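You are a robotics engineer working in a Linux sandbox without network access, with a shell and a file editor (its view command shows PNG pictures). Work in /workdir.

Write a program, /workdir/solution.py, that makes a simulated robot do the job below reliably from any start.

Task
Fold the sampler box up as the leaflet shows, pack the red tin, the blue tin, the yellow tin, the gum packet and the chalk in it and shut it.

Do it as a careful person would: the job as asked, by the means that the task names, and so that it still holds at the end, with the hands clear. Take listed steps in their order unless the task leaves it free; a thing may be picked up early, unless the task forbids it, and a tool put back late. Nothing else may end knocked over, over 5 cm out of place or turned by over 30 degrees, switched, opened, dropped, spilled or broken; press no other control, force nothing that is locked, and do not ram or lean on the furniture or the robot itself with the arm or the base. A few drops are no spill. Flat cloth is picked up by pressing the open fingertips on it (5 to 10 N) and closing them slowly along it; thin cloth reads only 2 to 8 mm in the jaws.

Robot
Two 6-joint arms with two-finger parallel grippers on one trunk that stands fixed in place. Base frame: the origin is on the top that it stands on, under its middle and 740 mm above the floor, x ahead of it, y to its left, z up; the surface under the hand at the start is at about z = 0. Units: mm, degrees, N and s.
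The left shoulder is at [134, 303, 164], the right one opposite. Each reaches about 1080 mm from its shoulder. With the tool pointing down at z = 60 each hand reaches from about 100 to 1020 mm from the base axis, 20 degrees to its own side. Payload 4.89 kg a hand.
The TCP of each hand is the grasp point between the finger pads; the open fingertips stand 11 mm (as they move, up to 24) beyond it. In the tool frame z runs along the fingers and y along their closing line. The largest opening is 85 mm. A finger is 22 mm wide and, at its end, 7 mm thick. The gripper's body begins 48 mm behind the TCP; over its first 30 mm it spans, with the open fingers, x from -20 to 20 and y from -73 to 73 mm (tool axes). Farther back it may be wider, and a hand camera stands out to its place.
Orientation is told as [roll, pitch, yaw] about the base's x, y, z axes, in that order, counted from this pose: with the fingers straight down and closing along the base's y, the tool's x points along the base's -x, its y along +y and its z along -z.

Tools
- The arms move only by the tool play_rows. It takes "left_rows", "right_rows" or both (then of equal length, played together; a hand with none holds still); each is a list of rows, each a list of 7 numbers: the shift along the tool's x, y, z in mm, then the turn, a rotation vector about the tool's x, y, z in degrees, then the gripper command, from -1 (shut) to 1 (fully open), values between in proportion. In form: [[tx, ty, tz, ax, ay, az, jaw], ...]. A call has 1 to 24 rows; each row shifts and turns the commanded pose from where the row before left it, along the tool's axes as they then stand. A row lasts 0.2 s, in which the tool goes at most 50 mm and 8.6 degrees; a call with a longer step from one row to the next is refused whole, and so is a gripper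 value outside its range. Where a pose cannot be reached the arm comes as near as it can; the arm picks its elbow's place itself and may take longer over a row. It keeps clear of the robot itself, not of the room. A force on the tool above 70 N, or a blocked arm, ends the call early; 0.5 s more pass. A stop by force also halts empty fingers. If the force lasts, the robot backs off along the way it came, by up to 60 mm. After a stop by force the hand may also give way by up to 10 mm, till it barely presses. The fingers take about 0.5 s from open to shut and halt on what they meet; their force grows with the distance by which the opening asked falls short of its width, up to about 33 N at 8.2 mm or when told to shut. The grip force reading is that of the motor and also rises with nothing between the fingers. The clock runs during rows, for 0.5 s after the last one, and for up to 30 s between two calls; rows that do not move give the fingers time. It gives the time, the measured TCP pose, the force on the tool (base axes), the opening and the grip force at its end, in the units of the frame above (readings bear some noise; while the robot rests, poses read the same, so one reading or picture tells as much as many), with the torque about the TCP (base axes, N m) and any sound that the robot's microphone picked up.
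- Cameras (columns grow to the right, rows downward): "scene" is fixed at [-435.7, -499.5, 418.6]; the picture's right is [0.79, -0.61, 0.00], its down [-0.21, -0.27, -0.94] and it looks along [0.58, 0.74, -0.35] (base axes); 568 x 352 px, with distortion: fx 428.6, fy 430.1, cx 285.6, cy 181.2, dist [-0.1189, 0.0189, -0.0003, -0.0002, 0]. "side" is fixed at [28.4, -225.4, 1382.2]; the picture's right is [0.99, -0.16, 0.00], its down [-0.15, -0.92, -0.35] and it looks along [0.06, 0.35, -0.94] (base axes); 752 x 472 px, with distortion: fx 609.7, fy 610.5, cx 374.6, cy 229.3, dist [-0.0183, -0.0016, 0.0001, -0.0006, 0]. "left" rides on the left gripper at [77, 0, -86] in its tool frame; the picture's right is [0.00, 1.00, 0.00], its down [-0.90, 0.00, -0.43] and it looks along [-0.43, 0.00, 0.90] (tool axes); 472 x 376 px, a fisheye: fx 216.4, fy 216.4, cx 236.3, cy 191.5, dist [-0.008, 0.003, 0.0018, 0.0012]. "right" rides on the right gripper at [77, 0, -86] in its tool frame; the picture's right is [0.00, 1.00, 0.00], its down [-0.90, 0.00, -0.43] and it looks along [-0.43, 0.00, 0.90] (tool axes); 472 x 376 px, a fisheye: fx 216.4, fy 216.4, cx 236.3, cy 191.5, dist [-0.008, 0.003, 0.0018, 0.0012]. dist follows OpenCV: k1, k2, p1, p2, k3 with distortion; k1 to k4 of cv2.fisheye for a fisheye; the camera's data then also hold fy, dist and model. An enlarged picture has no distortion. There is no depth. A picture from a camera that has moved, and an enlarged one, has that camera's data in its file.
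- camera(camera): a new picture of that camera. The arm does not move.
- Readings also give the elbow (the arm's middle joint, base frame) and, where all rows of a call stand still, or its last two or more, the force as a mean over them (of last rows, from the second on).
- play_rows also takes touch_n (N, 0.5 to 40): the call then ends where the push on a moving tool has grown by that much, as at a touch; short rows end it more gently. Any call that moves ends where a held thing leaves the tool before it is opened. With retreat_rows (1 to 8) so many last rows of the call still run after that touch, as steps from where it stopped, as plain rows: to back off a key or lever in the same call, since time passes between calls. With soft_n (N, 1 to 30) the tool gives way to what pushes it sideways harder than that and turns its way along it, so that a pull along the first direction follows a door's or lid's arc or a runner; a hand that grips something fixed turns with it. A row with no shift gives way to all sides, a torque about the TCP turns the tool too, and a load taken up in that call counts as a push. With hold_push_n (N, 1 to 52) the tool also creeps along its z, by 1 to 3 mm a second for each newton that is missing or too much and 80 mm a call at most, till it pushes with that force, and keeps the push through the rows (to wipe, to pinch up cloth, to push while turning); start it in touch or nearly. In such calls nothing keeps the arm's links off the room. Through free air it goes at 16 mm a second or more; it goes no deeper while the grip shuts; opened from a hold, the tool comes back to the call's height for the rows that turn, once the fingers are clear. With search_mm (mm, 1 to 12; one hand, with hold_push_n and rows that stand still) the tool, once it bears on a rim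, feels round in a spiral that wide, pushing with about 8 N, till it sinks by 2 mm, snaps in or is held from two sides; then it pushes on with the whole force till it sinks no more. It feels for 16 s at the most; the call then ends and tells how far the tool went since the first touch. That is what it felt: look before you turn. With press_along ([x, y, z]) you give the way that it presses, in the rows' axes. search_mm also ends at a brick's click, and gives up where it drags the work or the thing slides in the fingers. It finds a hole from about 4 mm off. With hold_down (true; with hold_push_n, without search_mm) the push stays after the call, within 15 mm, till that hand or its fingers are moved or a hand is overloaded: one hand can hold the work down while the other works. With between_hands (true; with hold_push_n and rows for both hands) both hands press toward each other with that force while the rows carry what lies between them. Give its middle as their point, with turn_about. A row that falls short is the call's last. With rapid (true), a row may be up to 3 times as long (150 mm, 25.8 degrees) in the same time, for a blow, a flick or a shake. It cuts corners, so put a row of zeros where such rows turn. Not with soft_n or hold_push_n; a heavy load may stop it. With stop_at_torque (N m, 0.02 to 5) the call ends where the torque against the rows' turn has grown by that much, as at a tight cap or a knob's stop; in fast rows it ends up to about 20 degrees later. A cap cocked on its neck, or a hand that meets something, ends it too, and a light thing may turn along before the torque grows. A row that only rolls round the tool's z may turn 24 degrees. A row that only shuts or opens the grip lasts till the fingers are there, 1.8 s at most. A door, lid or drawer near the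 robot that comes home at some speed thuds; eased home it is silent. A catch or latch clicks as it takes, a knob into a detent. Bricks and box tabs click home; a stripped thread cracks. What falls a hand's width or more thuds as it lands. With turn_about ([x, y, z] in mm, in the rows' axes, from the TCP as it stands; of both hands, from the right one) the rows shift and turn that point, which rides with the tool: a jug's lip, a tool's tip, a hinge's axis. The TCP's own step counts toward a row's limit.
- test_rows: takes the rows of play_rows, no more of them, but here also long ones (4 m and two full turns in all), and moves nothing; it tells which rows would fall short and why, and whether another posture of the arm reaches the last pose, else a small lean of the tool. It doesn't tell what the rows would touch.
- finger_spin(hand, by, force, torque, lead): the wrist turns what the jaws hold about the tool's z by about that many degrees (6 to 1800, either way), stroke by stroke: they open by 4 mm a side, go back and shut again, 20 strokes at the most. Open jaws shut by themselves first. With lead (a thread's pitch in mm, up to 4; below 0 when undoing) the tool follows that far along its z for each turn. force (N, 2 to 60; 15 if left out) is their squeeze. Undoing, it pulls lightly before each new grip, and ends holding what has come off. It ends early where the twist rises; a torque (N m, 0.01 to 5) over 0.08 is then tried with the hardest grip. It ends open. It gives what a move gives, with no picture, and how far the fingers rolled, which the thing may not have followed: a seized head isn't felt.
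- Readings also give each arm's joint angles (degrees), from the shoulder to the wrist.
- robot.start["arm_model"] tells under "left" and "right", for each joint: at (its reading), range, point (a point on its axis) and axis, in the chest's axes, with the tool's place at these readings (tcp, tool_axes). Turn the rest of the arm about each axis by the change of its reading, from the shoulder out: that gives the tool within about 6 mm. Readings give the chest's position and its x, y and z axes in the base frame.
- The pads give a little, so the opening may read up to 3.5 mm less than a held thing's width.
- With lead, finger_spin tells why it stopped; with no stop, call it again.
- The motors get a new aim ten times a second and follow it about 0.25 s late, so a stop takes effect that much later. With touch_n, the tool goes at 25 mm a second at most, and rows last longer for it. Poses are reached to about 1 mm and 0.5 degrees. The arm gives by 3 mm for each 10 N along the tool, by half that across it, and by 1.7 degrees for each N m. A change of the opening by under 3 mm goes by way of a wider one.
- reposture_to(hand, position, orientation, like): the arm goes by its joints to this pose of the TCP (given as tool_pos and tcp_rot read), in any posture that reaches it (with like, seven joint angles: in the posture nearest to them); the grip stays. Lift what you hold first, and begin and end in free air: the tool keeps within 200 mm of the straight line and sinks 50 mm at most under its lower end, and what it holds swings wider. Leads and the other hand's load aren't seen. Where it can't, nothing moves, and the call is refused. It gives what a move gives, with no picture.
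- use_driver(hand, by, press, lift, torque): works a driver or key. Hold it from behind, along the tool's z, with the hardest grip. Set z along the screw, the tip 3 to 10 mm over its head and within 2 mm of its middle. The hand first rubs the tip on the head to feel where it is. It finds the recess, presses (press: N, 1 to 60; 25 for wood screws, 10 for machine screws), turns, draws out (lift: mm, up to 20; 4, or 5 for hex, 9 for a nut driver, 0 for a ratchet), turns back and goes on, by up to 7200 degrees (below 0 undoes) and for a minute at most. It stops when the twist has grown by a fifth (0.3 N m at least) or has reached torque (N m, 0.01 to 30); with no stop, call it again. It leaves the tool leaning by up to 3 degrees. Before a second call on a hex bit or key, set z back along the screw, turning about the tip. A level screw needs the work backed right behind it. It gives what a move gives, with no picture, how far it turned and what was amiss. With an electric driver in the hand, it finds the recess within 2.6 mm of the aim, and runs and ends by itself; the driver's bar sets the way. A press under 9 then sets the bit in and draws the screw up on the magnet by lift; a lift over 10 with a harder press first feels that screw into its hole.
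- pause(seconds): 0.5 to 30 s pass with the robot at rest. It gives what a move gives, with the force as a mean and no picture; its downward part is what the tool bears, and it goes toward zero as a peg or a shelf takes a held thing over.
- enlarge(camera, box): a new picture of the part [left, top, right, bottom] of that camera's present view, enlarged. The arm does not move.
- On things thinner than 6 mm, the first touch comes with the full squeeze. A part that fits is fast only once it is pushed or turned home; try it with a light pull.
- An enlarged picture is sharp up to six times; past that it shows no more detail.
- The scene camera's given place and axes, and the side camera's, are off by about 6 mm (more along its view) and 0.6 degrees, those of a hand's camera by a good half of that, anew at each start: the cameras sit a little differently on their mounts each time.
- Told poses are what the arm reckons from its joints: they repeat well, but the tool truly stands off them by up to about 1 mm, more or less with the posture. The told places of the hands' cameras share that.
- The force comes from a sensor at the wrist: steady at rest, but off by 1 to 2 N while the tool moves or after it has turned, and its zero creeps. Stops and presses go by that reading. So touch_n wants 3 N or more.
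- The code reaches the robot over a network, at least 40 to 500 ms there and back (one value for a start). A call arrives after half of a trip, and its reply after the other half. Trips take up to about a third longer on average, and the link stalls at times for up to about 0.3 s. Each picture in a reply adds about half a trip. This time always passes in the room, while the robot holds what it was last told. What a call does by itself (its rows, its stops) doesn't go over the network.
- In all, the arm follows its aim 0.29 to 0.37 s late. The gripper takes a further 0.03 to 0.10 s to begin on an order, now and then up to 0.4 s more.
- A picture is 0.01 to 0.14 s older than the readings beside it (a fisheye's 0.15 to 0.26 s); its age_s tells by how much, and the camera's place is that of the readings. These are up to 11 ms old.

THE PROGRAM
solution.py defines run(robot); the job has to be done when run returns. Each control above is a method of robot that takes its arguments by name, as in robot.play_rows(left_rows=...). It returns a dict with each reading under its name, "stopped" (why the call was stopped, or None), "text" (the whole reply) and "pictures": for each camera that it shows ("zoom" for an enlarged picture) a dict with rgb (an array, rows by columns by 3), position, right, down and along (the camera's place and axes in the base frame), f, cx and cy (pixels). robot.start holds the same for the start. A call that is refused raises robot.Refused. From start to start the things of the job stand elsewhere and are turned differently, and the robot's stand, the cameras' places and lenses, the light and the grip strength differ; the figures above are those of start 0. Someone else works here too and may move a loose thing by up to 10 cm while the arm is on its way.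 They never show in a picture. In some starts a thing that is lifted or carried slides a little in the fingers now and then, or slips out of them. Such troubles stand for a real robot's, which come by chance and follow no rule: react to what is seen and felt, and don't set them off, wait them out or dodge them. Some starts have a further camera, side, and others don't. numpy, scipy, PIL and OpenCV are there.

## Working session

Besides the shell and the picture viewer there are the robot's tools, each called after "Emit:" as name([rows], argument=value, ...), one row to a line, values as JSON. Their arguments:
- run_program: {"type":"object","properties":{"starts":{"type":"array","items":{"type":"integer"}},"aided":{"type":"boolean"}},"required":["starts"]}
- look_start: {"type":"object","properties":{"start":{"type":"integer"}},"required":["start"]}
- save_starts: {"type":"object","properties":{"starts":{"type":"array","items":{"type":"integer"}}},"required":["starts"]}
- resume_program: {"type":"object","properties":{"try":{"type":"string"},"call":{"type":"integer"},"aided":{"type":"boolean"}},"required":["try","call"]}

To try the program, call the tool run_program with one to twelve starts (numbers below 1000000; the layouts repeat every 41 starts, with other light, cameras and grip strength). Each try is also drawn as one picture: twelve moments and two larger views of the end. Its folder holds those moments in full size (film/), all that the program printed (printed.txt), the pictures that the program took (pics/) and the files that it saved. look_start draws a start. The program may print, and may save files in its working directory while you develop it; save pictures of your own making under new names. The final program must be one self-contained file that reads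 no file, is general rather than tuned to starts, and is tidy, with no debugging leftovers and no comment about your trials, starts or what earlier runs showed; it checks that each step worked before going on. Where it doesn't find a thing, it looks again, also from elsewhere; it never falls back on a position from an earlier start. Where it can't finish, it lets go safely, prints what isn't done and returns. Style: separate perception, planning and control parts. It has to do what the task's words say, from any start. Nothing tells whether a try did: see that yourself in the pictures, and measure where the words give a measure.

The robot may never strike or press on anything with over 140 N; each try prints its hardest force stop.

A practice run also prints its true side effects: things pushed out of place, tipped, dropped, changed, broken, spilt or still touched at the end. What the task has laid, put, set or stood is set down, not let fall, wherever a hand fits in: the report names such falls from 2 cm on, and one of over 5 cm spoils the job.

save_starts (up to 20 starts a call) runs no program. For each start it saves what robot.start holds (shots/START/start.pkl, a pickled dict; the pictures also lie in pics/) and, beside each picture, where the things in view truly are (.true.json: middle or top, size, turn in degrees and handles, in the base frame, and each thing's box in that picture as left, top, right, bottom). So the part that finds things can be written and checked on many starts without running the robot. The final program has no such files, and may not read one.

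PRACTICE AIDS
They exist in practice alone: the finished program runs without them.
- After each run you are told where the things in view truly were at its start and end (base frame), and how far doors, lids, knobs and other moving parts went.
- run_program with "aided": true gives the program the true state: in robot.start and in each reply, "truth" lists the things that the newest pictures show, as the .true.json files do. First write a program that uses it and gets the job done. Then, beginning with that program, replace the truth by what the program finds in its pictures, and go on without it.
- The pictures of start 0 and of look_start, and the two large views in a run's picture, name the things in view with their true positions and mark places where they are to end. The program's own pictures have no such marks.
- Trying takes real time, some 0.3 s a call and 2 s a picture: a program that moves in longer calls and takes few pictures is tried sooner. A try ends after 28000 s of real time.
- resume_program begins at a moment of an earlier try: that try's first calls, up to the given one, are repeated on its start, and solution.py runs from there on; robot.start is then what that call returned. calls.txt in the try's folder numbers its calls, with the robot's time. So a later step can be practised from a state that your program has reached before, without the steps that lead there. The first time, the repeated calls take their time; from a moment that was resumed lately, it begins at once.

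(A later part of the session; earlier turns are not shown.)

View /workdir/runs/068_start700001/film.png

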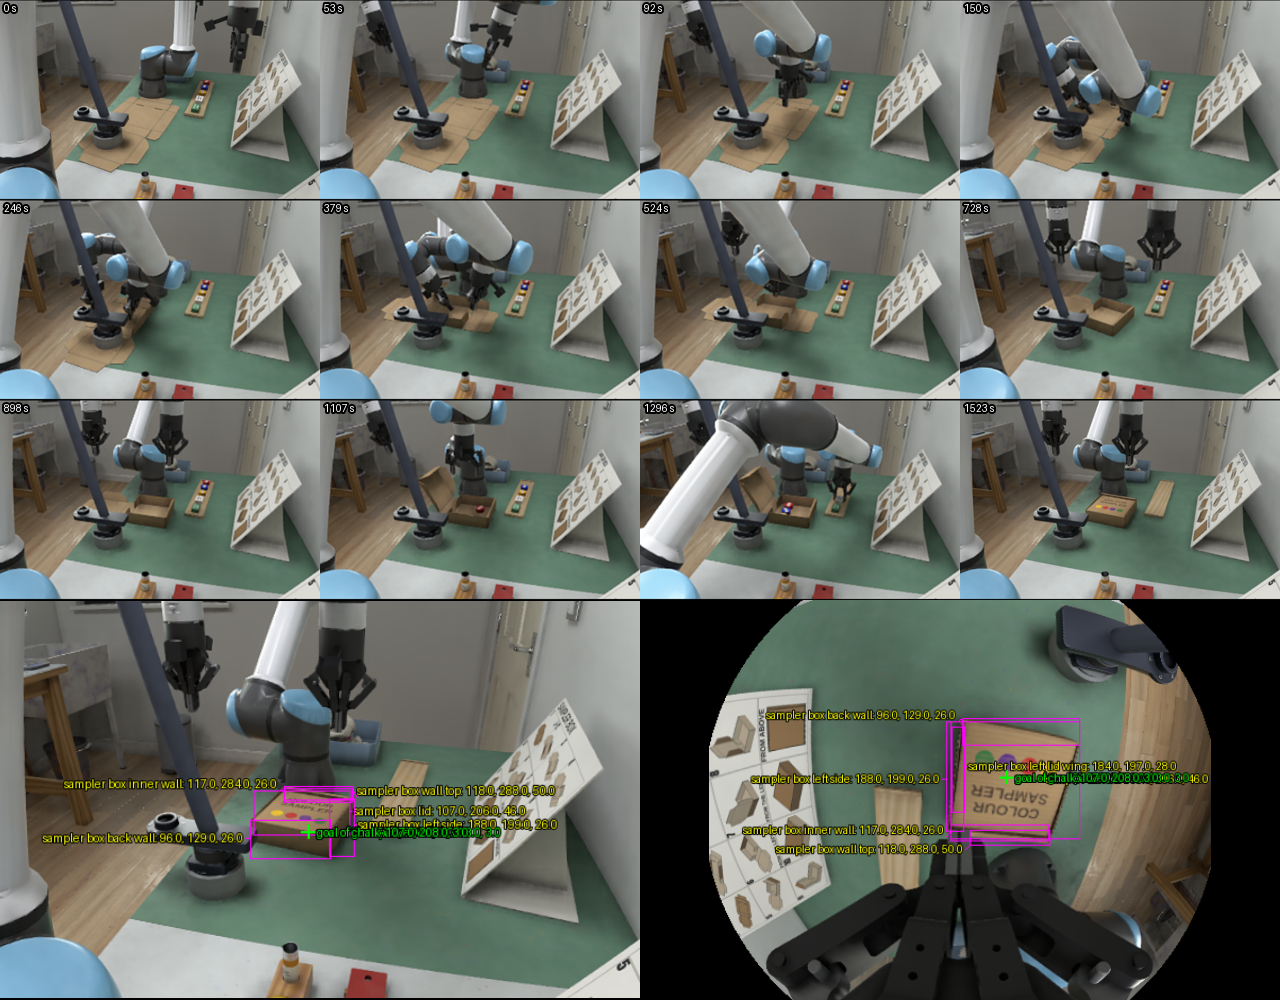

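```bash
cd /workdir && python3 - <<'E'
import glob,os,cv2,numpy as np
starts=[196,197,198,202,204,212,235,1003,20417,700001]
A=[];B=[]
for s in starts:
    fs=sorted(glob.glob(f'runs/068_start{s}/pics/*.png'),key=lambda f:int(os.path.basename(f).split('_')[0]))
    cams=[os.path.basename(f).split('_')[1][:-4] for f in fs]
    i=max(k for k in range(1,len(fs)) if cams[k]=='right' and cams[k-1]=='right')
    for L,f in ((A,fs[i]),(B,fs[-1])):
        im=cv2.imread(f)[10:310,76:396].copy()
        cv2.putText(im,f'{s} {os.path.basename(f)[:-4]}',(4,16),0,0.5,(0,255,255),1)
        L.append(im)
for n,L in (('chk_packed',A),('chk_end',B)):
    cv2.imwrite(f'/workdir/{n}.png',np.vstack([np.hstack(L[:5]),np.hstack(L[5:])]))
E
```

```text
(no output)
```

View /workdir/chk_packed.png

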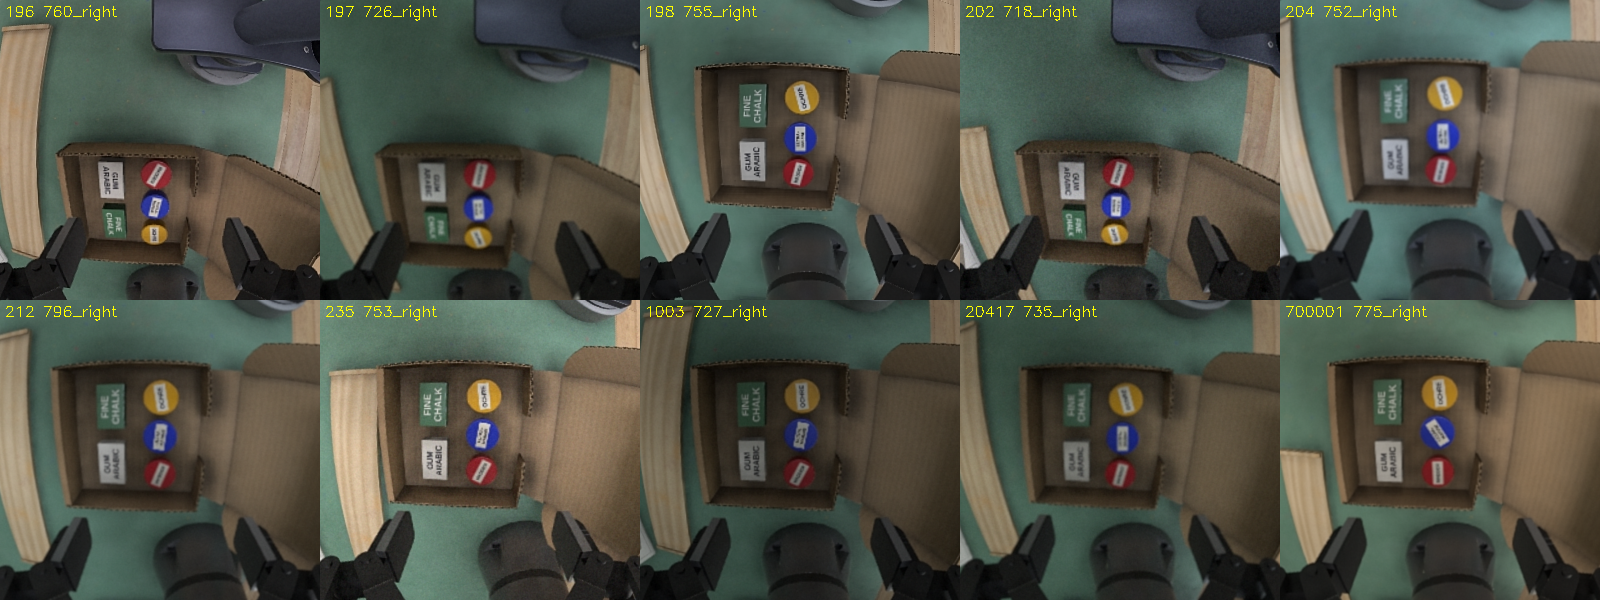

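View /workdir/chk_end.png

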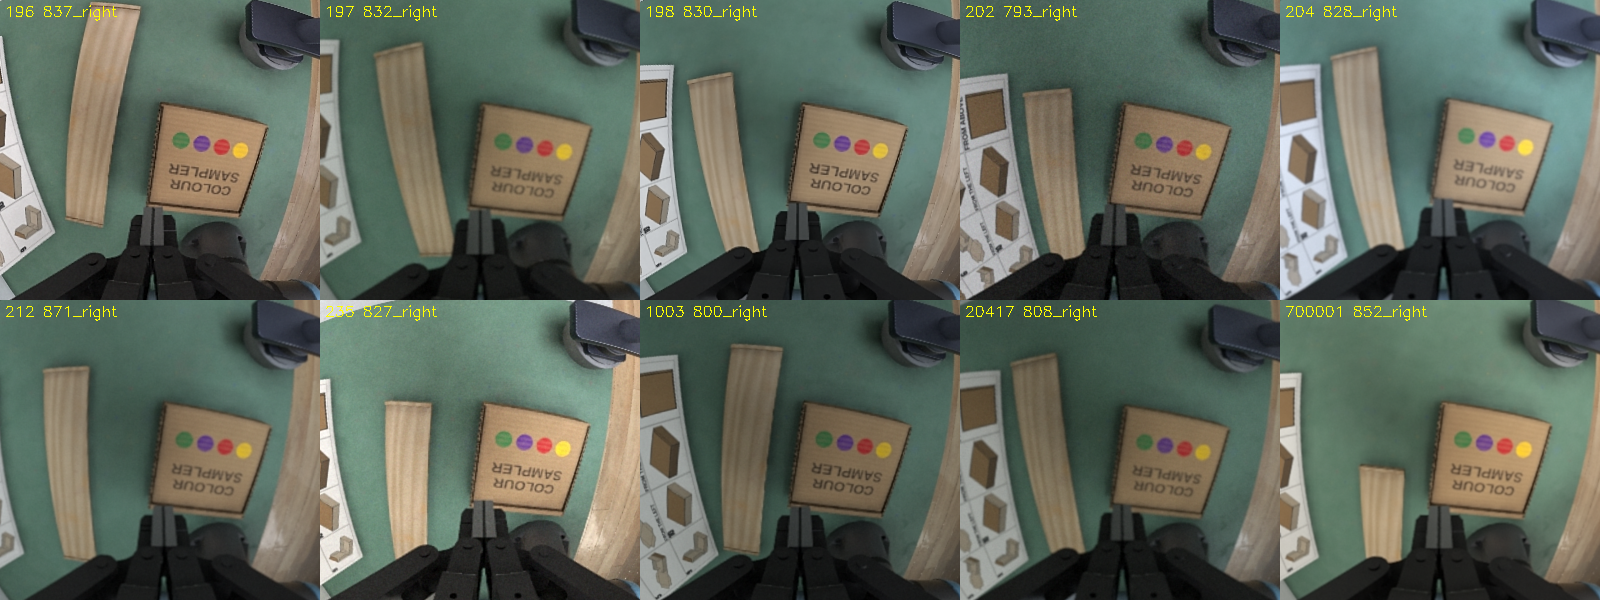

